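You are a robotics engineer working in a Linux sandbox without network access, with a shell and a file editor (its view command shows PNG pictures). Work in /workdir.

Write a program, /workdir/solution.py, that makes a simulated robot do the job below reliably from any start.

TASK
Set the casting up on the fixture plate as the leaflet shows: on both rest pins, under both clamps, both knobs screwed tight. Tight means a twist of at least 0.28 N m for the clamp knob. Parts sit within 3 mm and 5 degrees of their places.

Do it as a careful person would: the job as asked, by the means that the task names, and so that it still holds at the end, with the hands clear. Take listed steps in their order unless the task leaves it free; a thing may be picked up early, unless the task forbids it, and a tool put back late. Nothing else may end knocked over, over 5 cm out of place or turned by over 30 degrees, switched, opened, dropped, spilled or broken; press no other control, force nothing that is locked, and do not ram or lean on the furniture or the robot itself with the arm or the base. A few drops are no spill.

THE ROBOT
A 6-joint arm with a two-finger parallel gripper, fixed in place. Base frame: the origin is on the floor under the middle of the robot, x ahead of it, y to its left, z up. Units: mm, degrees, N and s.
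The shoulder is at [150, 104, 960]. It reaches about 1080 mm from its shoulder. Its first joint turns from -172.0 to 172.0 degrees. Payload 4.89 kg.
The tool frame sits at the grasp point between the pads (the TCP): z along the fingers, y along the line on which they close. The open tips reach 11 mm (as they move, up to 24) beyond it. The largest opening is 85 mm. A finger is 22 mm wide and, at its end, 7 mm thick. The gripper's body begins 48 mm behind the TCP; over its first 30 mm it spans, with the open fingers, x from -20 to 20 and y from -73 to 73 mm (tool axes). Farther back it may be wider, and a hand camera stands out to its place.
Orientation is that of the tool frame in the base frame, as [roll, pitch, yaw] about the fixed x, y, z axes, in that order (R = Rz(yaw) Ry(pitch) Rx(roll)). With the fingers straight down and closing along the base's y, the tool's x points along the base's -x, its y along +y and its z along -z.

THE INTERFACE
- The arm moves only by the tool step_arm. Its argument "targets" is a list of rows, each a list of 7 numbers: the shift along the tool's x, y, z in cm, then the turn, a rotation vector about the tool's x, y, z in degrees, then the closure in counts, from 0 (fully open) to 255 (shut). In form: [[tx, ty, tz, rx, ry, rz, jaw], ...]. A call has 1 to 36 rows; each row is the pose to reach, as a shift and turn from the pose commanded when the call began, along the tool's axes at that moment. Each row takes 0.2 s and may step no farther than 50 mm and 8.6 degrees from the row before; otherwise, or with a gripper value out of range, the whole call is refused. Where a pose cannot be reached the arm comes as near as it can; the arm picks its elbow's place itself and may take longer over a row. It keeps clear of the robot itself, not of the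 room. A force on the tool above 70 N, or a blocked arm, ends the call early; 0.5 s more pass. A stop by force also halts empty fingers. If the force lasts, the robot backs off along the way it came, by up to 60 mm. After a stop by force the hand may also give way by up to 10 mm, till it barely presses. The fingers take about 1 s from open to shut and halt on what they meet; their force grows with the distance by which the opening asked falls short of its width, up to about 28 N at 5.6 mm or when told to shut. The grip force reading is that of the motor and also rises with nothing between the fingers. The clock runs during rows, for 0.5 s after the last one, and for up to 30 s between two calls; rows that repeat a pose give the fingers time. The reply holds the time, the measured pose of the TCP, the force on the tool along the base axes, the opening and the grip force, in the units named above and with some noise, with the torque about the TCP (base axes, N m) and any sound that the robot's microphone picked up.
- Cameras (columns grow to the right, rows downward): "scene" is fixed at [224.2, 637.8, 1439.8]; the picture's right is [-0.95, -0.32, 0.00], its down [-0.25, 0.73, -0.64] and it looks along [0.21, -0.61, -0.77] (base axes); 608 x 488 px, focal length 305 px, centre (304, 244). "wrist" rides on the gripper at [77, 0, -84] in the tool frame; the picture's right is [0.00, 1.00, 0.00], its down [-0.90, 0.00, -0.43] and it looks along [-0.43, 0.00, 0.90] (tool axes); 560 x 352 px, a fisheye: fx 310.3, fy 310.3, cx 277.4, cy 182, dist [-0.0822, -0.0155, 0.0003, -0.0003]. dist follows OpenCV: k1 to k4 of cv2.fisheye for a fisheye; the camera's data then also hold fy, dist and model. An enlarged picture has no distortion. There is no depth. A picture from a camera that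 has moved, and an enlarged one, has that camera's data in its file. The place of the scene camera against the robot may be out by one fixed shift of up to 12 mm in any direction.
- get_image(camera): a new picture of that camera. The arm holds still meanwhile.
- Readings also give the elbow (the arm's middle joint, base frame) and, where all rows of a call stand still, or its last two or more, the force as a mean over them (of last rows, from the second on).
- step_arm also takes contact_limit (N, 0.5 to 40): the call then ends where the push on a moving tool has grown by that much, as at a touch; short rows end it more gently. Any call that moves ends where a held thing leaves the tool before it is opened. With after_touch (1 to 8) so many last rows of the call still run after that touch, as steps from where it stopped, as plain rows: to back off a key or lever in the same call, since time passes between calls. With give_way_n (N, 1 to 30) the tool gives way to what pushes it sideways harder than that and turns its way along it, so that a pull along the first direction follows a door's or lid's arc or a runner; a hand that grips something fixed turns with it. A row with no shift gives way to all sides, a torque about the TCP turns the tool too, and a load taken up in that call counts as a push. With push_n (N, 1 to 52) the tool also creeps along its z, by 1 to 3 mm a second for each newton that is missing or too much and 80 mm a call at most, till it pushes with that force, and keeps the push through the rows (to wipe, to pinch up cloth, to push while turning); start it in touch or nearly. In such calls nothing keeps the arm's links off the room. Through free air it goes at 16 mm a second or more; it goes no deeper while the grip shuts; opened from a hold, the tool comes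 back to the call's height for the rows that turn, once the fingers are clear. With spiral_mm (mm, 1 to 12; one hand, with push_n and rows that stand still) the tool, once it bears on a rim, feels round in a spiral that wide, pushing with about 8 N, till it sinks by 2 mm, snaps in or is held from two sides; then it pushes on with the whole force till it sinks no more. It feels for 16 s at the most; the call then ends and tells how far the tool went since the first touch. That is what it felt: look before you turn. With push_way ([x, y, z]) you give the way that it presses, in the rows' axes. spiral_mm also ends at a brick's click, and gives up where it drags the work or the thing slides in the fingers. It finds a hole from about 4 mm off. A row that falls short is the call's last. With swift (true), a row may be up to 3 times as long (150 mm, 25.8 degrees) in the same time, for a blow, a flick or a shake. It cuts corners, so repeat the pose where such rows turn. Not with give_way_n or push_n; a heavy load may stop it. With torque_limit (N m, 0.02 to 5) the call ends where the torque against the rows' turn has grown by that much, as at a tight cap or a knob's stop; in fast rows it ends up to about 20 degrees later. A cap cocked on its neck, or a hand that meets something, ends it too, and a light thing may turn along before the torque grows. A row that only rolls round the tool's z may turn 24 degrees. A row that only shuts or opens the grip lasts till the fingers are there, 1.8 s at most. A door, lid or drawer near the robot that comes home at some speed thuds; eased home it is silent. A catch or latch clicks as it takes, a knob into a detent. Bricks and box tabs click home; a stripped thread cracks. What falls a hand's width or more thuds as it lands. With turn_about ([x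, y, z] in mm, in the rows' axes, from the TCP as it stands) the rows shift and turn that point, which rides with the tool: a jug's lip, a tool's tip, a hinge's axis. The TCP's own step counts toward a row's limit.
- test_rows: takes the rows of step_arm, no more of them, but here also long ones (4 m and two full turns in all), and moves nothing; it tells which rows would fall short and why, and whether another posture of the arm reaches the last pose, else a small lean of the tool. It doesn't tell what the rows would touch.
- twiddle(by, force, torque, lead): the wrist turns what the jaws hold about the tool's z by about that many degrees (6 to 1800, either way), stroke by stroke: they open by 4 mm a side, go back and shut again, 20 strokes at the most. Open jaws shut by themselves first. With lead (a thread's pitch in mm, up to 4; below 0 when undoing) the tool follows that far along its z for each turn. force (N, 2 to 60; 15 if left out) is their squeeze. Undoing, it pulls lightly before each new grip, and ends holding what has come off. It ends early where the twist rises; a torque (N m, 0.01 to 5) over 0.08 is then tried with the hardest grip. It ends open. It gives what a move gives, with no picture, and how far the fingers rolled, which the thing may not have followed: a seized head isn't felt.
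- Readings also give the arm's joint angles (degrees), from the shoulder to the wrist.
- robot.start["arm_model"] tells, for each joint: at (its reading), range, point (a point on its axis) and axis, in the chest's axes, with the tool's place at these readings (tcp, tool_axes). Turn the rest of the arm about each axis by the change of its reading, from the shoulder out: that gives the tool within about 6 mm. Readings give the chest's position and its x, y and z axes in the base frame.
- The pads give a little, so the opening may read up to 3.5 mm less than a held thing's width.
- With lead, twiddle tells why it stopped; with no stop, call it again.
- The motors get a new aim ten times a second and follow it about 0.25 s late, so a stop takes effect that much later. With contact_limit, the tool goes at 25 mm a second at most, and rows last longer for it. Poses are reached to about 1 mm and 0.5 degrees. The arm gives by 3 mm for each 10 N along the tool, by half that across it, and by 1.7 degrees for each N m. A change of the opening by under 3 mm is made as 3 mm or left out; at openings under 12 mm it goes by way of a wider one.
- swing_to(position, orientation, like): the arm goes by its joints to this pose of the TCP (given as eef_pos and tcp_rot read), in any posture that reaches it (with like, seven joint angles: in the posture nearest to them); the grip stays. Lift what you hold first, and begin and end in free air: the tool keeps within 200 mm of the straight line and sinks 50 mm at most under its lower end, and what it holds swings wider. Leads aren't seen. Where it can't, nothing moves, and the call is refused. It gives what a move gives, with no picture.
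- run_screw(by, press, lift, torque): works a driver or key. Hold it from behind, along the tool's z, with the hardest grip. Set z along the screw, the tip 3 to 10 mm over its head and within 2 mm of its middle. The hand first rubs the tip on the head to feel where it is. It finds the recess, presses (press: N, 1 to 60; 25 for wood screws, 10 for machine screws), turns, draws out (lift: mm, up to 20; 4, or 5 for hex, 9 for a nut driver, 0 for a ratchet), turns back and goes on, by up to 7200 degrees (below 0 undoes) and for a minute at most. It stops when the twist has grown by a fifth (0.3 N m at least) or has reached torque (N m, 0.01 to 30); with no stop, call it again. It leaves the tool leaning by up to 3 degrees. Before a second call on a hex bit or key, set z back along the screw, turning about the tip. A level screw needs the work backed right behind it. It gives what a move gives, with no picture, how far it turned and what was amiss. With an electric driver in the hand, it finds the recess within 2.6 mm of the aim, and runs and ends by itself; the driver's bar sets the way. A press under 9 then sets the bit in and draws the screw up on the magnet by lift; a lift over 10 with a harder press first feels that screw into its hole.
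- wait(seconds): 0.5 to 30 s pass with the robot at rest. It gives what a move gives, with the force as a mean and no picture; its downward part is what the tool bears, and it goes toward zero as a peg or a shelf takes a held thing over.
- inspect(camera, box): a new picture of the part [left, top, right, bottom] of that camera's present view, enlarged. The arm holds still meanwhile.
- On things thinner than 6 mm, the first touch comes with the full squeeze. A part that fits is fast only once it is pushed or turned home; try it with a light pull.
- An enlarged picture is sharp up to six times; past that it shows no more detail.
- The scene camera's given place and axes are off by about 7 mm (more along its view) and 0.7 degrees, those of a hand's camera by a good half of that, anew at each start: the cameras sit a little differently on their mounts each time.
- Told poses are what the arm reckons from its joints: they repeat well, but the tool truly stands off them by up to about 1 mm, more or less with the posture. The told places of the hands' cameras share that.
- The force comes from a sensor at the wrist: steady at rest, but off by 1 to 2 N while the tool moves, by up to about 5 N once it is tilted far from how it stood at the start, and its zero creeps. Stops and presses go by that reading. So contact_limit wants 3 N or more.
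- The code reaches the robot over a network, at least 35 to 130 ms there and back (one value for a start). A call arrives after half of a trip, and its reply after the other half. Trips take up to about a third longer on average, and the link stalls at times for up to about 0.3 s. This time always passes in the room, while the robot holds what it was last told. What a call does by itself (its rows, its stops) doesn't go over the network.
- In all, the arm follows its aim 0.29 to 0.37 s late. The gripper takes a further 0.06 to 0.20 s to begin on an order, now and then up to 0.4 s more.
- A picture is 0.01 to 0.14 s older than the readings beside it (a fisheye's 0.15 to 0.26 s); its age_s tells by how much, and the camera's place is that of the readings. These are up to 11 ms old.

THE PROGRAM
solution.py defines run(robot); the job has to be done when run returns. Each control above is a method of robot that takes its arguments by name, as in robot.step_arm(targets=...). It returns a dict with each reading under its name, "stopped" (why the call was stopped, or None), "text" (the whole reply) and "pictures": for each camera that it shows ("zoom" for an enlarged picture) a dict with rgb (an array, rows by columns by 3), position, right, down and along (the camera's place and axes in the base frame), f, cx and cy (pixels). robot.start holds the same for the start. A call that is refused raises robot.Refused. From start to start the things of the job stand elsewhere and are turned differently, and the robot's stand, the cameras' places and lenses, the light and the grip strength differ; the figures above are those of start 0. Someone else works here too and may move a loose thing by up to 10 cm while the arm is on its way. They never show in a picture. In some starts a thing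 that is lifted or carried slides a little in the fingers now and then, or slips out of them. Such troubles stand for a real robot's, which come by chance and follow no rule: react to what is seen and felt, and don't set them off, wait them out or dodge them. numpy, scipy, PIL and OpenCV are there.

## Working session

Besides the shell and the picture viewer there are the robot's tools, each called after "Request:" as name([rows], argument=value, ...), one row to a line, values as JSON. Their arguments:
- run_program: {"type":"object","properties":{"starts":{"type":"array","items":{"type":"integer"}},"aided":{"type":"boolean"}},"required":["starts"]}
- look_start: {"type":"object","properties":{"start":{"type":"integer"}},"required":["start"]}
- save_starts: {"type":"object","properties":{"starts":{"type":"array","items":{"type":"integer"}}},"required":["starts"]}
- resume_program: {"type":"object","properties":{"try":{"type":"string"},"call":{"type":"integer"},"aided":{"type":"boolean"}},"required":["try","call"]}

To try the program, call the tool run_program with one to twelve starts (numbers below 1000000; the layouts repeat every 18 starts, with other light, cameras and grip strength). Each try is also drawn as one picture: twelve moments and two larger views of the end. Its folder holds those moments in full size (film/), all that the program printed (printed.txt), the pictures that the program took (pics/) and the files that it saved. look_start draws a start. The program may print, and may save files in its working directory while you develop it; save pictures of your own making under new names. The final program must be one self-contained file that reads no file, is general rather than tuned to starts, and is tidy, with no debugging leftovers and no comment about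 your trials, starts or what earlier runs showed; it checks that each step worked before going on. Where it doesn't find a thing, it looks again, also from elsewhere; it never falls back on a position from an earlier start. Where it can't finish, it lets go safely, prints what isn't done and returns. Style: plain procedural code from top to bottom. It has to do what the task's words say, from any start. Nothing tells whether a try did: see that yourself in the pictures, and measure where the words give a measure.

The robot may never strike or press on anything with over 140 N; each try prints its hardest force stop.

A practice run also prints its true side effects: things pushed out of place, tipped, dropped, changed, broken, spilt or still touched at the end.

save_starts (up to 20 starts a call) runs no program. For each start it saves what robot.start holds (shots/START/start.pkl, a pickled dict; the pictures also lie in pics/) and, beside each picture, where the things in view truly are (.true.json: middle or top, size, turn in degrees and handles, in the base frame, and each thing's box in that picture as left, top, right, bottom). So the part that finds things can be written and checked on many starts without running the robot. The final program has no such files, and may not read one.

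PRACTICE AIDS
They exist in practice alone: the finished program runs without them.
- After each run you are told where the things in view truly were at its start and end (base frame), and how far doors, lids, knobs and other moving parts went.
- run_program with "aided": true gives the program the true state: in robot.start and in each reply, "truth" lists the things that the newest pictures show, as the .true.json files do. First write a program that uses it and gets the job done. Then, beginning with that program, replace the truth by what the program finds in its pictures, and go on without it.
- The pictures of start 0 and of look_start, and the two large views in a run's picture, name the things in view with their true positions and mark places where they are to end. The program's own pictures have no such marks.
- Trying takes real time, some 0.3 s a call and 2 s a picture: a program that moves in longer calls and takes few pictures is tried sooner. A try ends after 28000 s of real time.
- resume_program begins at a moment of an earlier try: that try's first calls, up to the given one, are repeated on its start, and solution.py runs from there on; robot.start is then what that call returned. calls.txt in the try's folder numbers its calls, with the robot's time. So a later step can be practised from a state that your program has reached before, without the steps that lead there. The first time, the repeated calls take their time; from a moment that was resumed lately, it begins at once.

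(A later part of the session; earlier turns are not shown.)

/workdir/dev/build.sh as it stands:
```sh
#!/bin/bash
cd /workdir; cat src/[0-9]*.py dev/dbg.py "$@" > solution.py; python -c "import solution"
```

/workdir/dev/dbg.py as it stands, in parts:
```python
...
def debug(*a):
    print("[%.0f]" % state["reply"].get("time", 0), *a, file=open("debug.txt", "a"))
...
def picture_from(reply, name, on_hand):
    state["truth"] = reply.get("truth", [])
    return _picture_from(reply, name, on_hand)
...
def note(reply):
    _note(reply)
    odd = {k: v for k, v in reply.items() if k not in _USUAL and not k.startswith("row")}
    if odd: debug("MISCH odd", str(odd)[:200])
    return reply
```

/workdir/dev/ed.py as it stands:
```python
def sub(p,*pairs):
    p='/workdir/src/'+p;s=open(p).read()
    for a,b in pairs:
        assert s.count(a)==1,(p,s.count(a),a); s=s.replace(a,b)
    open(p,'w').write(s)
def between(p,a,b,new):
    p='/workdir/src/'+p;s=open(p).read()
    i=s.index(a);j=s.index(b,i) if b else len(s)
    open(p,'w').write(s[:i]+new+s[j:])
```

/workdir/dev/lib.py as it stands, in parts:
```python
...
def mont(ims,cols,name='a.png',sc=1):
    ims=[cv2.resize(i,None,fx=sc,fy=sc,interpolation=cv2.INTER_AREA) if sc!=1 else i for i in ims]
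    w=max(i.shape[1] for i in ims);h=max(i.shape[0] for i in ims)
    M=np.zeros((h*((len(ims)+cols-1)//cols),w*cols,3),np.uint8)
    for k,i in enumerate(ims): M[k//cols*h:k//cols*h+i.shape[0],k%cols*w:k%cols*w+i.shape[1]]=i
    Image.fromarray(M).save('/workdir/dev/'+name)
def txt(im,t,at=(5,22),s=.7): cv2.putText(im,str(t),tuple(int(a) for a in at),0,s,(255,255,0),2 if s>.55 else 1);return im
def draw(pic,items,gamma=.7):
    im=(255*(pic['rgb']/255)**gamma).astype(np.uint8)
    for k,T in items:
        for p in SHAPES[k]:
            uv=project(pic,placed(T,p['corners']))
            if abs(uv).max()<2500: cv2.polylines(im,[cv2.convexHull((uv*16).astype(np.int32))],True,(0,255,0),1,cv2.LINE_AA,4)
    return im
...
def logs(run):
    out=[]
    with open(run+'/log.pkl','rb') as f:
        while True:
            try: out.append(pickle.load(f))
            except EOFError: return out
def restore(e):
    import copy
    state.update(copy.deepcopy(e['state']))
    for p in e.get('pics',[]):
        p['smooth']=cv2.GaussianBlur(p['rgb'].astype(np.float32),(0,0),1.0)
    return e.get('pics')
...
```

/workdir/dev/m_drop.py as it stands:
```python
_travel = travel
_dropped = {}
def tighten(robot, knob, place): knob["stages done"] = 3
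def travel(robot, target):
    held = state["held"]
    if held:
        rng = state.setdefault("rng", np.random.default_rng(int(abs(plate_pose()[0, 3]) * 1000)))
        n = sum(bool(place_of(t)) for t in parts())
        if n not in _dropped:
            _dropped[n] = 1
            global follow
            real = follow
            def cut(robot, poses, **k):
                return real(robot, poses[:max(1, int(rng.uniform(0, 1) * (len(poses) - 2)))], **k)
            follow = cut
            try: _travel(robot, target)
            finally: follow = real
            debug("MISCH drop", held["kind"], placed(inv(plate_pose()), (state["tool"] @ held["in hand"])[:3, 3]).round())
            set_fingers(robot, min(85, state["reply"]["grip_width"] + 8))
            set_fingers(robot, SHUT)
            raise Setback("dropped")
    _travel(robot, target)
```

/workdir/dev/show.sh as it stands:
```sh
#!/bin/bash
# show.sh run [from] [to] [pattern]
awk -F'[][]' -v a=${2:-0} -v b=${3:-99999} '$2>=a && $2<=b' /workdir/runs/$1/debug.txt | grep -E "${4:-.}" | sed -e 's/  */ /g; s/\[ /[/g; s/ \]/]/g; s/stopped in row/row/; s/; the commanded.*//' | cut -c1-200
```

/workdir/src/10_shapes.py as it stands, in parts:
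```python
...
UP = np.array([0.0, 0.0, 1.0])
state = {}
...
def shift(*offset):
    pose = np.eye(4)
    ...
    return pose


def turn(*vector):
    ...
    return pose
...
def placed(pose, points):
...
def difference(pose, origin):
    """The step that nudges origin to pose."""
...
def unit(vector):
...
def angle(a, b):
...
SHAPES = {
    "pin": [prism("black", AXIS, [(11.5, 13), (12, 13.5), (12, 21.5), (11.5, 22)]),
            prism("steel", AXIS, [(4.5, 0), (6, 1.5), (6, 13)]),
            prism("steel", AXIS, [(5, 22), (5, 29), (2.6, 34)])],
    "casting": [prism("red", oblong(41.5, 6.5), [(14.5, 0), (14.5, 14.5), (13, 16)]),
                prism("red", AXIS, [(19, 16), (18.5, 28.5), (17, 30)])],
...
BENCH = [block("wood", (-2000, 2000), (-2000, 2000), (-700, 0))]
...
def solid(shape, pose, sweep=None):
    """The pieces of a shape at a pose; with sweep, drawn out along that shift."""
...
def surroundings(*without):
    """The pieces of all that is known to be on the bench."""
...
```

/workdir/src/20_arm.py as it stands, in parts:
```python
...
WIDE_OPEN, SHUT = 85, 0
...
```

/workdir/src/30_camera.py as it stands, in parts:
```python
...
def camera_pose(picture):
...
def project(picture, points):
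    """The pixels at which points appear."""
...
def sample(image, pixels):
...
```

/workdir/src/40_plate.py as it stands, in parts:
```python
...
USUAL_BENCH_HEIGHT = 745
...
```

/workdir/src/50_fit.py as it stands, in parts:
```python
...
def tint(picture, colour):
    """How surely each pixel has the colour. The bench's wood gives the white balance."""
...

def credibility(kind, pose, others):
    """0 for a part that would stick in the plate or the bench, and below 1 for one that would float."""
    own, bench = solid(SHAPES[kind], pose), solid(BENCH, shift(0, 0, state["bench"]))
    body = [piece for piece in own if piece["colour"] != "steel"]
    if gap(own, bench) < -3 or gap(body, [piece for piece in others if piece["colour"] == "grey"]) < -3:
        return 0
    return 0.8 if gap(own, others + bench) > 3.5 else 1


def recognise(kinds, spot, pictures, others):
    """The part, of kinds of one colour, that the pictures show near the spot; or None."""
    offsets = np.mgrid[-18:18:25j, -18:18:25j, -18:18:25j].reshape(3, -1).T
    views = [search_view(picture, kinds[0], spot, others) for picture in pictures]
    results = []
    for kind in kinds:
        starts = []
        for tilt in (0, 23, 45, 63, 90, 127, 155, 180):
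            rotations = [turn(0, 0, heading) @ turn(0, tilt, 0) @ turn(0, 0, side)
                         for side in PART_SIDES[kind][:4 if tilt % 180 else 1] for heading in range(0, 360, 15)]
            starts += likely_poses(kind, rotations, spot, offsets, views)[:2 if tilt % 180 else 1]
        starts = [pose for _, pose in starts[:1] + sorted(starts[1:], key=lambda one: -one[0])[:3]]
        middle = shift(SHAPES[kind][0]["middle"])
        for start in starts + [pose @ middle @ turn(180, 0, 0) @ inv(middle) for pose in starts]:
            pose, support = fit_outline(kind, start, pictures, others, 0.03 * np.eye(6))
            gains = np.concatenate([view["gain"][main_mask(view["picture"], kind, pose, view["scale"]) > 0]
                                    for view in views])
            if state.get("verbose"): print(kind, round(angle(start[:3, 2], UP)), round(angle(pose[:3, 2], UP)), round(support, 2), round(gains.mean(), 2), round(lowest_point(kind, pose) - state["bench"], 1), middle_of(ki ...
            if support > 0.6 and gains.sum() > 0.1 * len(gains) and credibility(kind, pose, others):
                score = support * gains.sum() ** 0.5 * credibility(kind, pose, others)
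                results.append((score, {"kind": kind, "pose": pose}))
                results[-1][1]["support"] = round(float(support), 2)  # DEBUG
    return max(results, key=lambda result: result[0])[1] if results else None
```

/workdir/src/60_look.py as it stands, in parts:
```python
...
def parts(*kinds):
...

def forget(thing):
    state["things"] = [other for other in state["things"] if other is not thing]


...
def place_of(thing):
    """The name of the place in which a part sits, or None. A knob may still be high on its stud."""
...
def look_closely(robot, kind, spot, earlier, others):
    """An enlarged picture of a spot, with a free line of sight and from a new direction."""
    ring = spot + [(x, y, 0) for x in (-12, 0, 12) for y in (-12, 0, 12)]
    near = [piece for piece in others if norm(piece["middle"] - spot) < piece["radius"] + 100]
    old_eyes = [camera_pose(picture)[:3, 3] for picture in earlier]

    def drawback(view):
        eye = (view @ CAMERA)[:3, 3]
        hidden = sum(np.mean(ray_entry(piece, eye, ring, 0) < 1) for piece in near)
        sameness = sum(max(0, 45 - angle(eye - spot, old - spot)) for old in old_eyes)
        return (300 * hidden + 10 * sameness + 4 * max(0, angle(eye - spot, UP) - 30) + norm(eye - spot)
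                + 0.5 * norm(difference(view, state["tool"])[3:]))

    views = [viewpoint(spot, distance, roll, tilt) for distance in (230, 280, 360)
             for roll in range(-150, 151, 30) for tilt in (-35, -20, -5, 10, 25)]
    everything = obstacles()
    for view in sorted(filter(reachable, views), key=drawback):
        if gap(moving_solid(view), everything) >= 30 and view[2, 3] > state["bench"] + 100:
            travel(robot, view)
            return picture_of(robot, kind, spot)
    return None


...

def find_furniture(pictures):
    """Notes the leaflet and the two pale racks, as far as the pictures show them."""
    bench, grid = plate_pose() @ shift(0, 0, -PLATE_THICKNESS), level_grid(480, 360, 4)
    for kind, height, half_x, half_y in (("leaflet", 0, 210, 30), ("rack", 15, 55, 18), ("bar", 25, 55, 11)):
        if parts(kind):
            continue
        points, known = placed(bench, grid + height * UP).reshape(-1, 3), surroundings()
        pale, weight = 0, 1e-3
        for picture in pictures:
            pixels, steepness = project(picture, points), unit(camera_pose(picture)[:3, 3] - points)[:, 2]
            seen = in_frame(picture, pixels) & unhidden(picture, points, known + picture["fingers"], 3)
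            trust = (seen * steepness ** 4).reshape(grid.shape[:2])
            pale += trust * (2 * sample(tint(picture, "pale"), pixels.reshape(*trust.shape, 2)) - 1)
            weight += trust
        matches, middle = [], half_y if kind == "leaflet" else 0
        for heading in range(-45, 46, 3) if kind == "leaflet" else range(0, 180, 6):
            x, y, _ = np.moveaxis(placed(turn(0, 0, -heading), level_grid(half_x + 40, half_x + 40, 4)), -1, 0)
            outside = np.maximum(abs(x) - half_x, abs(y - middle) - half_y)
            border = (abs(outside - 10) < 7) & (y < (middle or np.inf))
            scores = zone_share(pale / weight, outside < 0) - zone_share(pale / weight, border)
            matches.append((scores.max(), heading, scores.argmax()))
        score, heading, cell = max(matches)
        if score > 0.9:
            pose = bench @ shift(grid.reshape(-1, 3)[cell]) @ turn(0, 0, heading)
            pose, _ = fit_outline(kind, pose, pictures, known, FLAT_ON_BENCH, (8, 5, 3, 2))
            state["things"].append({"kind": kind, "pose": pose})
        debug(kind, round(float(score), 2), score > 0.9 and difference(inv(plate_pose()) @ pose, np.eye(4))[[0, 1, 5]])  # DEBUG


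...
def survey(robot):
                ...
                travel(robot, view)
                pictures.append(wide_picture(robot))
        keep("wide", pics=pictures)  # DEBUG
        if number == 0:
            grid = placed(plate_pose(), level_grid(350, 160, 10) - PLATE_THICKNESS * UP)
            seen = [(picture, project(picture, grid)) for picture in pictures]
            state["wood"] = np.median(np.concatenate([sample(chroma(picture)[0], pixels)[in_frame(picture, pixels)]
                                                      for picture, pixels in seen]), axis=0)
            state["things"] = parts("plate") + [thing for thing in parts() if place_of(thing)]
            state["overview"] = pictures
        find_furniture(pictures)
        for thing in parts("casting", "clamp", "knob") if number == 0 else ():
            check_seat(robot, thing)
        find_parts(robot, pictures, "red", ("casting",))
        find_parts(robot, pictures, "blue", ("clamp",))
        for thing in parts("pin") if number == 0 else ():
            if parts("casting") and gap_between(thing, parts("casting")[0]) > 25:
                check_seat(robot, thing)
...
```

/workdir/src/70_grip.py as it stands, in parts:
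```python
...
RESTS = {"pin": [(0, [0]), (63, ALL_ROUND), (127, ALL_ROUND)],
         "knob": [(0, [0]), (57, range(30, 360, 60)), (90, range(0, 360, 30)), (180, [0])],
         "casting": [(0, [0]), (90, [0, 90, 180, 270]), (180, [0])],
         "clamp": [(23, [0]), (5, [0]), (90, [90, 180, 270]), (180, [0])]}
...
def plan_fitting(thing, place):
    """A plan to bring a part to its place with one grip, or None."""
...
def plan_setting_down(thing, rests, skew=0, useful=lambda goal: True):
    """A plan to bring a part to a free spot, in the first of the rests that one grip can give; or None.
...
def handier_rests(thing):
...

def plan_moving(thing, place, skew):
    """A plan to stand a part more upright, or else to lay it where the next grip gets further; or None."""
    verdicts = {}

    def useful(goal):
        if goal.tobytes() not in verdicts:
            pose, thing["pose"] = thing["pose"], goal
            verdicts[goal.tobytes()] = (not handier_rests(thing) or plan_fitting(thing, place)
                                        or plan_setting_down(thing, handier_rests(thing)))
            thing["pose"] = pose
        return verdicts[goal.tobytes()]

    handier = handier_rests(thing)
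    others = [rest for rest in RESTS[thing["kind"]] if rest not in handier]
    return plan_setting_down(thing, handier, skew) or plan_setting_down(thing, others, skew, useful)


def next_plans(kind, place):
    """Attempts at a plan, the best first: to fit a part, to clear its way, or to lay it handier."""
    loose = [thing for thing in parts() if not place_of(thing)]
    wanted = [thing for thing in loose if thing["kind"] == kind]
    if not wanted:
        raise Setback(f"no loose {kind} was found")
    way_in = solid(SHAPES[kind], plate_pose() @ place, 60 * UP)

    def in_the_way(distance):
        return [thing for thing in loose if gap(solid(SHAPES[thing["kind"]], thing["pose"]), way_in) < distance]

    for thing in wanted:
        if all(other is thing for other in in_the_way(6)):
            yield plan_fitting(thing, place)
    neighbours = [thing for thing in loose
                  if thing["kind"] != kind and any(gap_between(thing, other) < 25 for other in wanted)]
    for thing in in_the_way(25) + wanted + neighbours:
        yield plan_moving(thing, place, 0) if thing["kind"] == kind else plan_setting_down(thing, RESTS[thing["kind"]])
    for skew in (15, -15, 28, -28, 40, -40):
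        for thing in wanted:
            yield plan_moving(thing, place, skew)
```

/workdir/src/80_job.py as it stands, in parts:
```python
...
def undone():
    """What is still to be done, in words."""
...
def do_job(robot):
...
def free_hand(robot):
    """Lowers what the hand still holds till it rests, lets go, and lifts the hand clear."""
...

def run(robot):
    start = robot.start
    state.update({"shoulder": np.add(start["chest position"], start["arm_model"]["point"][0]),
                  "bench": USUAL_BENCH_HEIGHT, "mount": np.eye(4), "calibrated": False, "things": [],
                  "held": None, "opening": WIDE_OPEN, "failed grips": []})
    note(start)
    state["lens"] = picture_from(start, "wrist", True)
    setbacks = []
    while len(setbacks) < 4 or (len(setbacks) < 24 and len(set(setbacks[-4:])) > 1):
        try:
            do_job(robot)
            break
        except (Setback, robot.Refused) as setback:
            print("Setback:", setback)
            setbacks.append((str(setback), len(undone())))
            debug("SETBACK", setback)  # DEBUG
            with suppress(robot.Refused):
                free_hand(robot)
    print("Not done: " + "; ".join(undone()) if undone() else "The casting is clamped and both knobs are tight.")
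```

Request:
run_program(starts=[62,63,66,67,68,69], aided=true)

```text
start 62: the program ran to its end; ended at 1779 s after 729 calls; force stops 0; side effects: none; picture: runs/017_start62/film.png
truly, at the start (base frame, mm): bearing casting middle [67.0, 735.0, 764.0], turned -170.0 degrees; rest pin middle [-146.0, 798.0, 766.0], turned -83.0 degrees; heel clamp middle [310.0, 438.0, 757.0], turned 97.0 degrees; rest pin middle [205.0, 498.0, 766.0], turned 113.0 degrees; heel clamp middle [414.0, 642.0, 757.0], turned -134.0 degrees; clamp knob middle [264.0, 736.0, 763.0], turned 162.0 degrees; clamp knob middle [194.0, 770.0, 763.0], turned 87.0 degrees
truly, at the end (base frame, mm): bearing casting middle [-89.0, 696.0, 782.0], turned -107.0 degrees; rest pin middle [199.0, 633.0, 773.0], turned -172.0 degrees; heel clamp middle [310.0, 438.0, 757.0], turned 97.0 degrees; rest pin middle [123.0, 626.0, 773.0], turned 48.0 degrees; heel clamp middle [414.0, 642.0, 757.0], turned -134.0 degrees; clamp knob middle [264.0, 736.0, 763.0], turned 162.0 degrees; clamp knob middle [194.0, 770.0, 763.0], turned 87.0 degrees; leaflet middle [110.0, 910.0, 882.0], turned 6.0 degrees
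Setback: stopped in row 8: the held thing left the tool; the commanded pose is now the measured one
Setback: stopped in row 10: the held thing left the tool; the commanded pose is now the measured one
Setback: stopped in row 20: the held thing left the tool; the commanded pose is now the measured one
Setback: the fingers met something on their way to the casting
Setback: the fingers met something on their way to the casting
Setback: the fingers met something on their way to the casting
Setback: the casting is no longer where it was
Setback: the fingers met something on their way to the casting
Setback: the fingers met something on their way to the casting
Setback: the fingers met something on their way to the casting
Setback: the fingers met something on their way to the casting
Not done: the casting isn't in its place; the first clamp isn't in its place; the second clamp isn't in its place; the first knob isn't in its place; the second knob isn't in its place

start 63: the simulator could not run this start; take another

start 66: the simulator could not run this start; take another

start 67: the program ran to its end; ended at 1638 s after 710 calls; force stops 0; side effects: none; picture: runs/017_start67/film.png
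truly, at the start (base frame, mm): bearing casting middle [18.0, 622.0, 752.0], turned 169.0 degrees; rest pin middle [71.0, 724.0, 754.0], turned 122.0 degrees; heel clamp middle [211.0, 738.0, 754.0], turned 51.0 degrees; rest pin middle [131.0, 543.0, 754.0], turned -179.0 degrees; heel clamp middle [389.0, 766.0, 745.0], turned 14.0 degrees; clamp knob middle [473.0, 528.0, 751.0], turned -22.0 degrees; clamp knob middle [290.0, 767.0, 751.0], turned -165.0 degrees
truly, at the end (base frame, mm): bearing casting middle [228.0, 665.0, 782.0], turned 5.0 degrees; heel clamp middle [149.0, 658.0, 776.0], turned -175.0 degrees; heel clamp middle [306.0, 672.0, 776.0], turned 5.0 degrees; clamp knob middle [302.0, 671.0, 815.0], turned -45.0 degrees; clamp knob middle [153.0, 658.0, 815.0], turned 136.0 degrees; leaflet middle [104.0, 916.0, 870.0], turned -4.0 degrees
Setback: the pin is no longer where it was
Setback: the part has turned too far in the fingers
Setback: stopped in row 8: the held thing left the tool; the commanded pose is now the measured one
Setback: stopped in row 4: the held thing left the tool; the commanded pose is now the measured one
Setback: stopped in row 8: the held thing left the tool; the commanded pose is now the measured one
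Setback: stopped in row 8: the held thing left the tool; the commanded pose is now the measured one
The casting is clamped and both knobs are tight.

start 68: the simulator could not run this start; take another

start 69: the simulator could not run this start; take another
```

```bash
cd /workdir; ls runs | grep 017; df -h . | tail -1; du -sh runs; dev/show.sh 017_start62 0 9999 | grep -v -E "leaflet|rack|\] bar|odd|pin|examine clamp" | cut -c1-150 | head -60
```

```text
017_start62
017_start63
017_start66
017_start67
017_start68
017_start69
/dev/vda        252G   21G   62G  25% /
19G	runs
[25] calibration [-5.93 2.61 -7.06 0.46 -0.52 -0.35] [161.08 629.77 769.57] [15, 12, 9, 10, 14] 0.21814795449117294
[48] examine casting [-93. 104. -3.] ('casting', 'err [-0.43 -0. 0.28] tilt 1.1/0', 0.82)
[136] check [0.01 -0.21 0.01 -0.01 0.01 1.25] 0.96 err [-0.2 1.02 0.5] tilt 0.6/0
[141] shut 24.1 [-0.22 -0. 0.45]
[145] SETBACK row 8: the held thing left the tool
[172] examine casting [-92. 104. -3.] ('casting', 'err [-0.21 0.04 0.7] tilt 1.1/0', 0.97)
[258] check [-0.5 -0.12 0.01 0. -0. -0.55] 0.96 err [0.21 0.19 -0.25] tilt 127.0/127
[263] shut 24.1 [0.23 0. -0.82]
[276] down 0.35 [0.8, -2.0, 2.8] 
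[302] check [-0.26 -0.31 -0.01 -0. -0.01 1.22] 0.96 err [-0.04 0. 1.2] tilt 0.4/0
[308] shut 24.1 [-0.18 -0. 0.34]
[313] SETBACK row 10: the held thing left the tool
[336] examine casting [-92. 104. -3.] ('casting', 'err [-0.21 -0.07 0.23] tilt 1.2/0', 0.89)
[428] check [-0.19 0.41 0.01 0.01 0.01 0.25] 0.92 err [0.51 -0.16 0.34] tilt 63.0/63
[433] shut 23.5 [-0.27 -0. -0.19]
[443] down 0.02 [0.8, -0.9, 3.8] 
[469] check [0.11 -0.07 0.02 -0. -0. -1.07] 0.96 err [0.12 -0.06 0.25] tilt 0.0/0
[475] shut 23.5 [0.06 0. -0.41]
[488] in [0.03 -0.14 0.58 0.19 -0.08 0.14] [2.8, -3.5, 4.3] 
[513] check [-0.09 0.16 0. -0. -0. 0.08] 0.92 err [0.01 -0.16 -0.28] tilt 61.6/62
[518] shut 24.1 [0.31 -0. 0.74]
[529] down 0.28 [0.2, -2.3, 3.3] 
[554] check [-0.03 0.35 0.01 -0. -0.02 -0.98] 0.95 err [-0.13 -0.38 0.58] tilt 1.5/0
[559] shut 24.1 [0.15 -0. -0.23]
[573] in [0.33 -0.19 0.33 -0.1 -0.12 0.04] [1.5, 0.7, 0.6] row 12: the force o
[589] plan casting drawback 174 width 37 leans 45 45 rooms [4.64 49.] [4.64 49.] to [-363. 7. 36.] 90
[589] MISCH lay casting (90, [0, 180]) True
[600] check [0.27 -0.02 0.08 -0. 0.04 0.03] 0.96 err [-0.21 -0.07 0.23] tilt 1.2/0
[606] shut 38.1 [-0.3 -0. -0.49]
[608] in hand casting [-0.13 0.27 -0.18 0.15 -0.22 -0.14] 0.79 0.79 err [0.12 -0.73 0.43] tilt 1.3/1 err [0.23 -0.43 0.46] tilt 1.4/1
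[614] SETBACK row 20: the held thing left the tool
[639] examine casting [-244. 86. -3.] ('casting', 'err [-0.13 0.86 -14.5] tilt 179.1/0', 1.0)
[739] plan casting drawback 104 width 42 leans 46 45 rooms [6 54] [6 54] to [-327. -7. 36.] 90
[751] check [0.79 1.24 0.02 -0.06 0.01 0.18] 0.57 err [-0.13 0.86 -14.5] tilt 179.1/0
[754] SETBACK the fingers met something on their way to the casting
[779] examine casting [-244. 86. -3.] ('casting', 'err [-0.49 0.82 -14.55] tilt 177.2/0', 0.92)
[886] plan casting drawback 108 width 42 leans 33 56 rooms [6 54] [6 54] to [-323. -5. 36.] 90
[899] check [0.03 0.24 -0.03 -0.01 -0.01 0.] 0.96 err [-0.49 0.82 -14.55] tilt 177.2/0
[902] SETBACK the fingers met something on their way to the casting
[928] examine casting [-244. 85. -3.] ('casting', 'err [-0.13 0.85 -14.68] tilt 179.1/0', 0.98)
[1028] plan casting drawback 113 width 42 leans 46 45 rooms [6 54] [6 54] to [-327. -7. 36.] 90
[1045] check [-0.05 -0.39 -0.02 -0.02 0.01 -0.12] 1.0 err [-0.13 0.85 -14.68] tilt 179.1/0
[1048] SETBACK the fingers met something on their way to the casting
[1077] examine casting [-244. 86. -3.] ('casting', 'err [-0.32 0.7 -14.74] tilt 178.4/0', 0.94)
[1178] plan casting drawback 204 width 42 leans 45 45 rooms [6 54] [6 54] to [-327. -7. 36.] 90
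[1192] check [1.06 1.8 -0. -0.05 0.01 0.14] 0.57 err [-0.32 0.7 -14.74] tilt 178.4/0
[1192] SETBACK the casting is no longer where it was
[1217] examine casting [-244. 85. -3.] ('casting', 'err [-0.3 0.7 -14.73] tilt 177.6/0', 0.91)
[1323] plan casting drawback 208 width 42 leans 33 56 rooms [6 54] [6 54] to [-323. -5. 36.] 90
[1337] check [-0.06 0.25 -0. -0.01 -0. 0.02] 0.94 err [-0.3 0.7 -14.73] tilt 177.6/0
[1340] SETBACK the fingers met something on their way to the casting
[1365] examine casting [-244. 86. -3.] ('casting', 'err [-0.12 0.67 -14.37] tilt 179.3/0', 0.99)
[1462] plan casting drawback 213 width 42 leans 45 45 rooms [6 54] [6 54] to [-327. -7. 36.] 90
[1481] check [-0.06 -0.42 -0.05 -0.03 0.01 -0.04] 1.0 err [-0.12 0.67 -14.37] tilt 179.3/0
[1484] SETBACK the fingers met something on their way to the casting
[1513] examine casting [-244. 86. -3.] ('casting', 'err [-0.12 0.8 -14.45] tilt 179.4/0', 0.97)
[1618] plan casting drawback 303 width 42 leans 45 45 rooms [6 54] [6 54] to [-327. -7. 36.] 90
[1631] check [0.63 1.61 0. -0.06 0.02 -0.03] 0.69 err [-0.12 0.8 -14.45] tilt 179.4/0
[1634] SETBACK the fingers met something on their way to the casting
[1660] examine casting [-244. 86. -3.] ('casting', 'err [0.02 0.76 -14.53] tilt 179.4/0', 1.0)
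```

View /workdir/runs/017_start62/film.png

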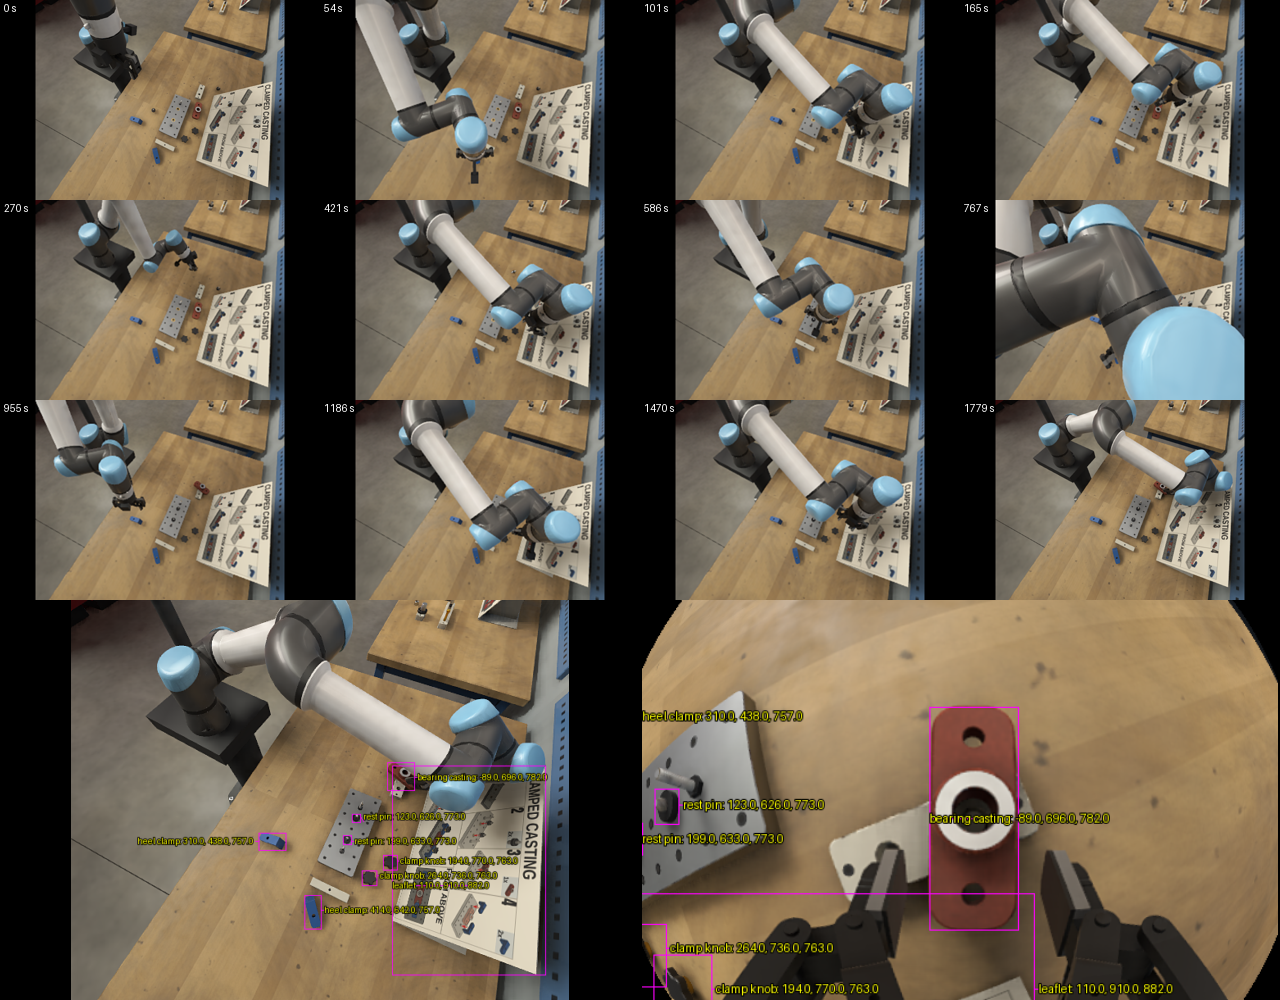

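```bash
cd /workdir && for s in 62 63 66 67 68 69; do echo == $s; ls -la --time-style=full-iso runs/017_start$s | awk '{print $5,$6,$7,$9}' | cut -c1-80; tail -4 runs/017_start$s/debug.txt 2>/dev/null | cut -c1-160; done; ps aux --sort=-%cpu | head -5 | cut -c1-150; free -g | head -2
```

```text
== 62
   
4096 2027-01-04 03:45:48.029521853 .
4096 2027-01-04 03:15:06.985433839 ..
15257 1970-01-01 00:00:00.000000000 calls.txt
17653 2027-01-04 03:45:04.341519764 debug.txt
4096 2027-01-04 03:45:42.233521576 film
1415245 1970-01-01 00:00:00.000000000 film.png
483087300 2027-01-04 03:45:02.465519675 log.pkl
20480 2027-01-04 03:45:02.283211110 pics
975 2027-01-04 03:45:05.993519843 printed.txt
80676 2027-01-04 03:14:55.646712726 solution.py
[1760] plan casting drawback 308 width 42 leans 33 56 rooms [ 6 54] [ 6 54] to [-323.   -5.   36.] 90
[1773] check [ 0.07  0.2  -0.02 -0.   -0.   -0.17] 0.99 err [  0.02   0.76 -14.53] tilt 179.4/0
[1776] MISCH odd {'stopped in row 13': "the force on the tool changed by as much as was asked; the commanded pose now lies on the row's line, as far along as th
[1776] SETBACK the fingers met something on their way to the casting
== 63
   
4096 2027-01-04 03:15:23.805434644 .
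4096 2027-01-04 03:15:06.985433839 ..
12288 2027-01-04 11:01:45.814772359 .link
5828 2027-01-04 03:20:53.961450427 debug.txt
115688912 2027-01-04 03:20:53.961450427 log.pkl
4096 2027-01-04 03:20:53.736539131 pics
0 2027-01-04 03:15:05.801433783 printed.txt
80676 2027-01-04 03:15:05.518107156 solution.py
[401] in hand casting [ 0.12  0.17 -0.2   0.01  0.37 -0.01] 0.99 0.99 err [0.72 0.94 0.22] tilt 0.5/0 err [0.85 1.04 0.42] tilt 0.3/0
[407] in hand casting [ 0.45 -0.27  0.28  0.    0.23  0.01] 0.95 0.95 err [1.21 0.77 0.42] tilt 0.2/0 err [1.29 1.24 0.14] tilt 0.4/0
[412] in [-0.21  0.11 -0.13 -0.06  0.07  0.  ] [-0.4, -0.8, -2.0] 
[426] seat casting casting 0.97 [0.46 0.47 0.12] err [0.76 1.06 1.03] tilt 0.1/0  46
== 66
   
4096 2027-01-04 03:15:14.729434210 .
4096 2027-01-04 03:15:06.985433839 ..
12288 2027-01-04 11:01:36.054771893 .link
4244 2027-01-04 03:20:12.261448434 debug.txt
100176539 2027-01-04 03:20:12.257448433 log.pkl
4096 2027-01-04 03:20:12.089052081 pics
100 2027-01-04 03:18:08.937442538 printed.txt
80676 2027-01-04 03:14:55.730651761 solution.py
[356] in hand casting [-0.73  0.19  3.03 -0.   -5.51  0.24] 0.64 0.95 err [ 1.53 -0.34  3.14] tilt 0.5/6 err [ 0.87 -0.    0.04] tilt 5.7/6
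[362] in hand casting [ 0.09  0.01  0.09  0.01 -0.05  0.08] 1.02 1.02 err [-0.56 -0.16  0.23] tilt 0.2/0 err [-0.57 -0.28  0.15] tilt 0.2/0
[367] in [-0.24 -0.22  0.29 -0.34  0.04  0.21] [-0.2, -0.6, -0.3] 
[384] seat casting casting 0.97 [0.67 0.46 1.22] err [-0.22 -0.6  -0.07] tilt 1.2/0  35
== 67
   
4096 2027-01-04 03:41:04.301508289 .
4096 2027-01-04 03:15:06.985433839 ..
14864 1970-01-01 00:00:00.000000000 calls.txt
20789 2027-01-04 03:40:26.549506484 debug.txt
4096 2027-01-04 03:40:59.609508065 film
1400510 1970-01-01 00:00:00.000000000 film.png
437700345 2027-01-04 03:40:26.549506484 log.pkl
20480 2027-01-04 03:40:26.070655202 pics
544 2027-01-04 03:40:26.573506485 printed.txt
80676 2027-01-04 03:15:06.989573328 solution.py
[1608] seat knob second knob 0.93 [0.69 6.8  0.76] err [ 0.3   0.55 -0.13] tilt 0.8/0 [136, -45, -0.4, -0.4] 15
[1617] seat casting casting 0.95 [0.35 0.5  0.51] err [-0.25  0.48  0.07] tilt 0.5/0  5
[1624] seat clamp first clamp 0.92 [ 0.59 -0.18  0.39] err [ 0.22  0.39 -0.11] tilt 0.4/0 [136, -45, -0.4, -0.4] 6
[1638] seat clamp second clamp 0.99 [ 0.23 -0.2   0.56] err [-0.25  0.38 -0.13] tilt 0.6/0 [136, -45, -0.4, -0.4] 5
== 68
   
4096 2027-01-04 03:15:28.057434847 .
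4096 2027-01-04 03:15:06.985433839 ..
20480 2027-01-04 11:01:35.946771887 .link
8560 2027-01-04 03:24:20.529460302 debug.txt
170684888 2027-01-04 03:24:18.757460218 log.pkl
12288 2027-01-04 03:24:12.482420685 pics
56 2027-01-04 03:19:50.329447385 printed.txt
80676 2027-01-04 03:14:55.650288041 solution.py
[658] MISCH odd {'stopped in row 8': "the force on the tool changed by as much as was asked; the commanded pose now lies on the row's line, as far along as the 
[658] down 0.68 [0.8, -0.2, -2.1] stopped in row 8: the force on
[674] examine clamp [-210. -120.   -0.] ('clamp', 'err [-0.94 -0.41  0.27] tilt 23.2/23', 0.84)
[674] MISCH lay clamp (90, [180]) False
== 69
   
4096 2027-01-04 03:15:12.409434099 .
4096 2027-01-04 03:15:06.985433839 ..
20480 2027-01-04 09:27:15.757580696 .link
8024 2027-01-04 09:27:15.750501295 debug.txt
190993883 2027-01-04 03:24:54.753461938 log.pkl
12288 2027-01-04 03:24:54.300873409 pics
244 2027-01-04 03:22:39.477455471 printed.txt
80676 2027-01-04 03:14:53.947090183 solution.py
[706] in [ 0.39  0.62  0.41  0.55 -0.08  0.06] [-1.4, 0.2, 0.0] 
[724] seat casting casting 0.97 [0.27 0.28 1.02] err [-0.1   0.61 -0.17] tilt 1.0/0  29
[724] MISCH lay clamp (90, [90, 270]) False
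[724] plan clamp drawback 20 width 26 leans 12 11 rooms [ 6 38] [ 6 38] to [-75.   0.   0.] 0
USER       PID %CPU %MEM    VSZ   RSS TTY      STAT START   TIME COMMAND
root         1  0.3  0.3  65912 13808 ?        S<Ll Jan03   2:40 /process_api --firecracker-init --addr 0.0.0.0:2024 --max-ws-buffer-size 32768 --bloc
root      5013  0.1  0.0      0     0 ?        I    11:01   0:00 [kdamond.0]
root      4880  0.0  0.0      0     0 ?        I    03:41   0:01 [kworker/0:1-events]
               total        used        free      shared  buff/cache   available
Mem:               3           0           3           0           0           3
```

```bash
cd /workdir && rm -f runs/016_start{56,59}/log.pkl; rm -rf runs/016_start{54,56,57,59,61}/pics; for s in 63 66 67 68 69; do echo == $s; dev/show.sh 017_start$s 0 9999 "lay|SETB|plan (cast|clamp|knob)" | sed 's/drawback//; s/rooms.*to//; s/width/w/' | cut -c1-80; done; cd dev; python - <<'E'
from lib import *
ims=[]
for r in sorted(glob.glob('../runs/017_*'))+['../runs/016_start60']:
    seen=set()
    for e in logs(r):
        if e['tag']=='examine' and e['kinds'][0]=='casting':
            t=[t['tilt'] for t in e['state']['truth'] if 'cast' in t['name']]
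            if t and t[0]>20 and t[0] not in seen:
                seen.add(t[0])
                ims+=[txt(draw(p,[('casting',e['thing']['pose'])] if e['thing'] else []),'%s %s'%(r[-2:],t)) for p in restore(e)]
mont(ims[:12],6,sc=.6)
E
```

```text
== 63
[204] plan casting  172 w 37 leans 45 45  [-242. -22. 36.] 90
[204] MISCH lay casting (90, [0, 180]) True
[250] plan casting  101 w 42 leans 45 45  [-270. -30. 10.] 180
[250] MISCH lay casting (180, [0]) True
[294] plan casting  102 w 42 leans 45 45  [-298. -38. 36.] 90
[337] plan casting  194 w 37 leans 37 56  [300. -90. -20.] 0
[381] plan casting  7 w 42 leans 0 0  [0. 0. 9.] 0
== 66
[211] plan casting  132 w 42 leans 44 45  [-67. -205. 36.] 90
[211] MISCH lay casting (90, [0, 180]) True
[225] SETBACK row 8: the held thing left the tool
[336] plan casting  8 w 42 leans 1 0  [0. -0. 9.] 0
== 67
[178] SETBACK the pin is no longer where it was
[356] plan casting  198 w 37 leans 43 45  [-363. 7. 1.] 90
[356] MISCH lay casting (90, [90, 270]) True
[382] SETBACK the part has turned too far in the fingers
[497] plan casting  8 w 42 leans 0 0  [0. -0. 9.] 0
[545] plan clamp  201 w 70 leans 56 34  [-234. 1. -7.] 90
[545] plan clamp  2 w 26 leans 5 5  [-240. -31. -22.] 5
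[588] MISCH lay clamp (90, [90, 270]) False
[588] plan clamp  22 w 26 leans 24 0  [-75. 0. 0.] 0
[607] SETBACK row 8: the held thing left the tool
[685] plan clamp  29 w 26 leans 24 0  [-75. 0. 0.] 0
[732] plan clamp  192 w 26 leans 57 56  [-385. 18. 18.] 90
[732] plan clamp  43 w 26 leans 1 0  [-367. 5. -31.] 23
[751] SETBACK row 4: the held thing left the tool
[848] plan clamp  49 w 26 leans 1 22  [75. -0. 0.] 0
[867] SETBACK row 8: the held thing left the tool
[970] plan clamp  60 w 26 leans 1 23  [75. -0. 0.] 0
[987] SETBACK row 8: the held thing left the tool
[1088] plan clamp  197 w 70 leans 45 45  [-361. -0. -22.] 5
[1088] plan clamp  220 w 11 leans 10 11  [-246. -61. -7.] 90
[1136] plan clamp  211 w 70 leans 45 45  [-361. -0. -22.] 5
[1182] plan clamp  22 w 26 leans 24 0  [75. -0. 0.] 0
[1227] plan knob  171 w 36 leans 33 56  [-377. 12. 0.] 90
[1227] MISCH lay knob (90, [0, 60, 120, 180, 240, 300]) True
[1271] plan knob  169 w 36 leans 56 34  [-240. -30. 7.] 180
[1271] MISCH lay knob (180, [0]) True
[1319] plan knob  172 w 36 leans 34 56  [-343. -12. 0.] 90
[1360] plan knob  103 w 36 leans 54 34  [-240. -30. -20.] 0
[1407] plan knob  5 w 36 leans 0 0  [-75. 0. 37.] 0
[1457] plan knob  123 w 36 leans 45 26  [-256. -37. -12.] 57
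[1457] MISCH lay knob (57, [30, 90, 150, 210, 270, 330]) True
[1507] plan knob  80 w 36 leans 29 34  [-240. -30. -20.] 0
[1552] plan knob  4 w 36 leans 1 0  [75. -0. 37.] 0
== 68
[339] plan casting  204 w 37 leans 46 45  [-362. 8. 1.] 90
[339] MISCH lay casting (90, [90, 270]) True
[369] SETBACK the part in the hand doesn't look as it should
[489] plan casting  9 w 42 leans 1 0  [0. 0. 9.] 0
[539] plan clamp  201 w 70 leans 56 34  [-363. 31. -7.] 90
[539] plan clamp  3 w 26 leans 5 5  [-360. -1. -22.] 5
[582] MISCH lay clamp (90, [90, 270]) False
[582] plan clamp  21 w 26 leans 23 0  [-75. 0. 0.] 0
[626] plan clamp  192 w 26 leans 57 56  [-380. 23. 18.] 90
[626] plan clamp  5 w 26 leans 1 0  [-216. -113. -31.] 23
[674] MISCH lay clamp (90, [180]) False
== 69
[141] SETBACK the pin is no longer where it was
[430] plan casting  175 w 37 leans 45 45  [-240. -22. 36.] 90
[430] MISCH lay casting (90, [0, 180]) True
[445] SETBACK row 8: the held thing left the tool
[559] plan casting  9 w 42 leans 1 0  [0. 0. 9.] 0
[580] SETBACK row 11: the held thing left the tool
[677] plan casting  7 w 42 leans 1 0  [0. 0. 9.] 0
[724] MISCH lay clamp (90, [90, 270]) False
[724] plan clamp  20 w 26 leans 12 11  [-75. 0. 0.] 0
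```

View /workdir/dev/a.png

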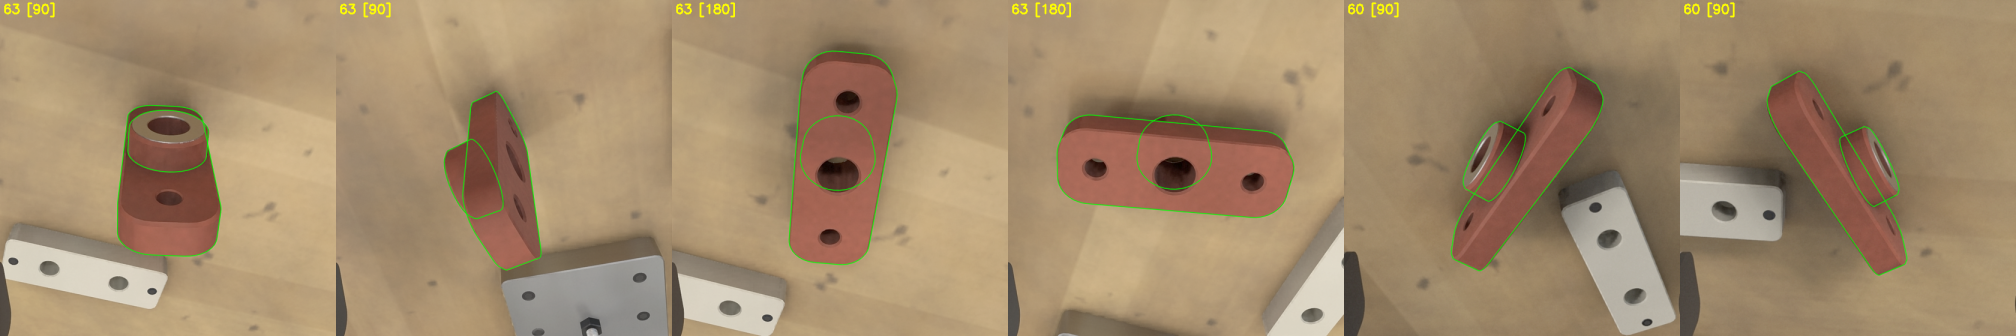

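```bash
cd /workdir && python - <<'E'
import glob,re
for r in sorted(glob.glob('runs/01[3567]_*')):
    L=open(r+'/debug.txt').read().split('\n');s='';kind='';t0=0;ts=[]
    for l in L:
        m=re.match(r'\[(\d+)\] (\w+) ?(\w*)',l)
        if not m: continue
        if m[2]=='plan': kind={'pin':'p','casting':'g','clamp':'c','knob':'k'}[m[3]]
        if m[2]=='shut': s+=kind;t0=int(m[1])
        if 'in hand' in l:
            v=[float(x) for x in l.split('[')[2].split(']')[0].split()]
            if abs(v[2])>2.2 or abs(v[4])>4: s+='~'
        if 'SETBACK' in l and ('left the tool' in l or 'slipped' in l): s+='!%d'%(int(m[1])-t0)
    print(r[5:],s)
E
```

```text
013_start0 ppppgcckk
013_start10 p!2pppgccckk
013_start11 cpppgccckk
013_start14 ppppgcckk
013_start2 pp!2pgc~ckk~
013_start3 ppgcckk
013_start6 ppgc~~ckk
013_start7 ppgcckk
015_start37 ppgc~ckk
015_start40 pp~ppgcckk
015_start41 ppgcckk
015_start44 ppgcckk
015_start45 ppgcckk~
015_start46 pppgccck~k
015_start47 cpp~g~ccckk
015_start48 ppgcckk
015_start49 pp~g~cc!4
015_start51 ppgcckk
015_start52 ppgc!2cc~kkk~
015_start53 ppgcckk
016_start54 ppg
016_start55 ppppppggccccckkkkkk
016_start56 pppppg
016_start57 p!4p~ppp!2ppggc!1cc~ccckk~
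016_start58 ppp!4p!9pp!6ppp!5pppggcccccckkk~kkk~
016_start59 ppppppg
016_start60 pppp!5ppg!5g~~gcccc~ck!3kkkk
016_start61 pppppg
017_start62 p!4pp!5ppppg!8
017_start63 ppggggg
017_start66 ppg!2g~
017_start67 ppg~gcc!2cc!4c!2c!2ccc~kkkkkkkk
017_start68 ppppg~~gcc~c
017_start69 ppppg!2g!6g
```

```bash
cd /workdir/dev && python - <<'E'
from ed import *
between('50_fit.py','def credibility','def recognise','''def credibility(kind, pose, others):
    """0 for a part that would stick in the plate or the bench, below 1 if it would float or stick in another."""
    own, bench = solid(SHAPES[kind], pose), solid(BENCH, shift(0, 0, state["bench"]))
    body, bodies = ([piece for piece in pieces if piece["colour"] != "steel"] for pieces in (own, others))
    if gap(own, bench) < -3 or gap(body, [piece for piece in others if piece["colour"] == "grey"]) < -3:
        return 0
    return 0.8 if gap(own, others + bench) > 3.5 or gap(body, bodies) < -5 else 1


def shows_right_side(picture, pose):
    """The casting's outline is alike from above and below, but only its boss ends in bare metal."""
    facing = unit(camera_pose(picture)[:3, 3] - pose[:3, 3]) @ pose[:3, 2]
    ring = [placed(pose @ turn(0, 0, way), [13.5, 0, 30 * (facing > 0)]) for way in range(0, 360, 15)]
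    red = np.mean(sample(tint(picture, "red"), project(picture, [ring])) > 0.5)
    if state.get("verbose"): print("ring", round(facing, 2), round(red, 2))  # DEBUG
    return abs(facing) < 0.6 or (red > 0.75) == (facing < 0)


''')
sub('50_fit.py',('''            if support > 0.6 and gains.sum() > 0.1 * len(gains) and credibility(kind, pose, others):''',
'''            if (support > 0.6 and gains.sum() > 0.1 * len(gains) and credibility(kind, pose, others)
                    and (kind != "casting" or any(shows_right_side(picture, pose) for picture in pictures))):'''))
sub('60_look.py',('''    """Notes the leaflet and the two pale racks, as far as the pictures show them."""''','''    """Notes the leaflet and the two pale racks, as far as the pictures show them. The racks are fixed."""'''),
('''def find_furniture(pictures):''','''def find_furniture(pictures, afresh):'''),
('''        if parts(kind):
            continue
        points, known = placed(bench, grid + height * UP).reshape(-1, 3), surroundings()''','''        if parts(kind) and not (afresh and kind == "leaflet"):
            continue
        points, known = placed(bench, grid + height * UP).reshape(-1, 3), surroundings(*parts(kind))'''),
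('''            state["things"].append({"kind": kind, "pose": pose})
        debug(kind''','''            forget(*parts(kind))
            state["things"].append({"kind": kind, "pose": pose})
        debug(kind'''),
('''def forget(thing):
    state["things"] = [other for other in state["things"] if other is not thing]''','''def forget(*things):
    state["things"] = [other for other in state["things"] if not any(other is thing for thing in things)]'''),
('''            state["things"] = parts("plate") + [thing for thing in parts() if place_of(thing)]
''','''            forget(*[thing for thing in parts() if not place_of(thing)])
'''),
("        find_furniture(pictures)\n","        find_furniture(pictures, number == 0)\n"),
('''                + 0.5 * norm(difference(view, state["tool"])[3:]))''','''                + 0.5 * norm(difference(view, state["tool"])[3:]) + state["dice"].uniform(0, variety))'''),
('''    old_eyes = [camera_pose(picture)[:3, 3] for picture in earlier]
''','''    old_eyes = [camera_pose(picture)[:3, 3] for picture in earlier]
    variety = 80 * (len(state["setbacks"]) > len(set(state["setbacks"])))
'''),
('''    """An enlarged picture of a spot, with a free line of sight and from a new direction."""''','''    """An enlarged picture of a spot, with a free line of sight and from a new direction.

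    Once a setback has come twice, the views are varied, in case one of them misled.
    """'''))
between('70_grip.py','def plan_moving','def next_plans','''def plan_moving(thing, place):
    """A plan to stand a part more upright, or else to lay it where the next grip gets further; or None."""
    verdicts = {}

    def useful(goal):
        if goal.tobytes() not in verdicts and len(verdicts) < 24:
            pose, thing["pose"] = thing["pose"], goal
            verdicts[goal.tobytes()] = (not handier_rests(thing) or plan_fitting(thing, place)
                                        or plan_setting_down(thing, handier_rests(thing)))
            thing["pose"] = pose
        return verdicts.get(goal.tobytes(), True)

    handier = handier_rests(thing)
    others = [rest for rest in RESTS[thing["kind"]] if rest not in handier]
    return plan_setting_down(thing, handier) or plan_setting_down(thing, others, 0, useful)


''')
sub('70_grip.py',("plan_moving(thing, place, 0)","plan_moving(thing, place)"),("yield plan_moving(thing, place, skew)","yield plan_setting_down(thing, RESTS[kind], skew)"))
between('80_job.py','def run(robot)',None,'''def worth_another_go():
    """False after very many setbacks, or when the same one keeps coming with nothing gained."""
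    setbacks = state["setbacks"]
    return len(setbacks) < 24 and setbacks[-5:].count(setbacks[-1]) < 5


def run(robot):
    start = robot.start
    state.update({"shoulder": np.add(start["chest position"], start["arm_model"]["point"][0]),
                  "bench": USUAL_BENCH_HEIGHT, "mount": np.eye(4), "calibrated": False, "things": [],
                  "held": None, "opening": WIDE_OPEN, "failed grips": [], "setbacks": [],
                  "dice": np.random.default_rng(0)})
    note(start)
    state["lens"] = picture_from(start, "wrist", True)
    while not state["setbacks"] or worth_another_go():
        try:
            do_job(robot)
            break
        except (Setback, robot.Refused) as setback:
            print("Setback:", setback)
            debug("SETBACK", setback)  # DEBUG
            state["setbacks"].append((str(setback), len(undone())))
            with suppress(robot.Refused):
                free_hand(robot)
    print("Not done: " + "; ".join(undone()) if undone() else "The casting is clamped and both knobs are tight.")
''')
E
cat >> dbg.py <<'E'
import time as _time
_T0 = _time.time()
_gap = gap
def gap(*a):
    if _time.time() - _T0 > 4200: raise RuntimeError("dev time guard")
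    return _gap(*a)
E
python - <<'E'
from lib import *
res=[]
for r in sorted(glob.glob('../runs/01[357]_*'))+['../runs/016_start%d'%k for k in (55,57,58,60,61)]:
    n=0
    for e in logs(r):
        if e['tag']=='examine' and e['kinds'][0]=='casting' and e['thing']:
            t=[t['tilt'] for t in e['state']['truth'] if 'cast' in t['name']]
            T=e['thing']['pose'];F=T@shift(0,0,16)@turn(180,0,0)
            if not t: continue
            if abs(angle(T[:3,2],UP)-t[0])>90: T,F=F,T
            for p in restore(e):
                row=[]
                for pose in (T,F):
                    facing = unit(camera_pose(p)[:3, 3] - pose[:3, 3]) @ pose[:3, 2]
                    ring = [placed(pose @ turn(0, 0, way), [13.5, 0, 30 * (facing > 0)]) for way in range(0, 360, 15)]
                    row+=[facing,np.mean(sample(tint(p, "red"), project(p, [ring])) > 0.5)]
                res.append(row)
res=np.array(res)
for m in (res[:,0]>.6,res[:,0]<-.6): print(m.sum(),res[m].min(0),res[m].max(0))
E
```

```text
154 [ 0.71  0.   -1.    0.  ] [ 1.    0.   -0.67  0.79]
2 [-0.85  1.    0.85  0.79] [-0.83  1.    0.86  1.  ]
```

```bash
cd /workdir/dev && python - <<'E'
from ed import *
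sub('50_fit.py',("(red > 0.75) == (facing < 0)","(red < 0.5 if facing > 0 else red > 0.85)"))
E
python - <<'E'
from lib import *
for r,t in(('017_start62',639.9),('016_start61',594.9),('017_start63',294.9)):
    e=[e for e in logs('../runs/'+r) if e['tag']=='examine' and e['state']['reply']['time']<t][-1]
    ps=restore(e);th=recognise(e['kinds'],e['spot'],ps,surroundings());print(r,th and (angle(th['pose'][:3,2],UP),th['support']))
E
timeout 300 python t_plan.py "[1,12,56,137,149,157,22]"; ./build.sh dev/m_drop.py
```

```text
017_start62 (np.float64(0.9223054277861692), 1.0)
016_start61 (np.float64(0.8463564333824563), 0.88)
017_start63 (np.float64(178.98102929039553), 0.99)
1 ok  clamp 180 0 [216. 195.] 999 90(w11 l33/56) 5(w70 l44/45) 0(w26 l4/0) 2s
12 ok  clamp 90 270 [223. 133.] 802 90(w70 l0/0) 5(w70 l45/45) 0(w26 l4/0) 1s
56 FAIL casting 160 0 [-57. -76.] 594 clamp23(w26 l6/11) 16s
137 ok  clamp 90 270 [233. -31.] 801 90(w11 l11/11) 5(w70 l33/56) 0(w26 l4/0) 2s
149 ok  casting 90 90 [-351.  115.] 781 90(w37 l0/0) 0(w37 l33/56) 0(w42 l0/0) 4s
157 ok  pin 127 0 [-72. -74.] 590 127(w24 l13/7) 63(w24 l37/27) 0(w24 l29/33) 0(w24 l0/0) 10s
22 ok  knob 180 0 [152. -26.] 715 180(w40 l0/0) 90(w36 l33/56) 0(w36 l56/33) 0(w36 l0/0) 5s
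```

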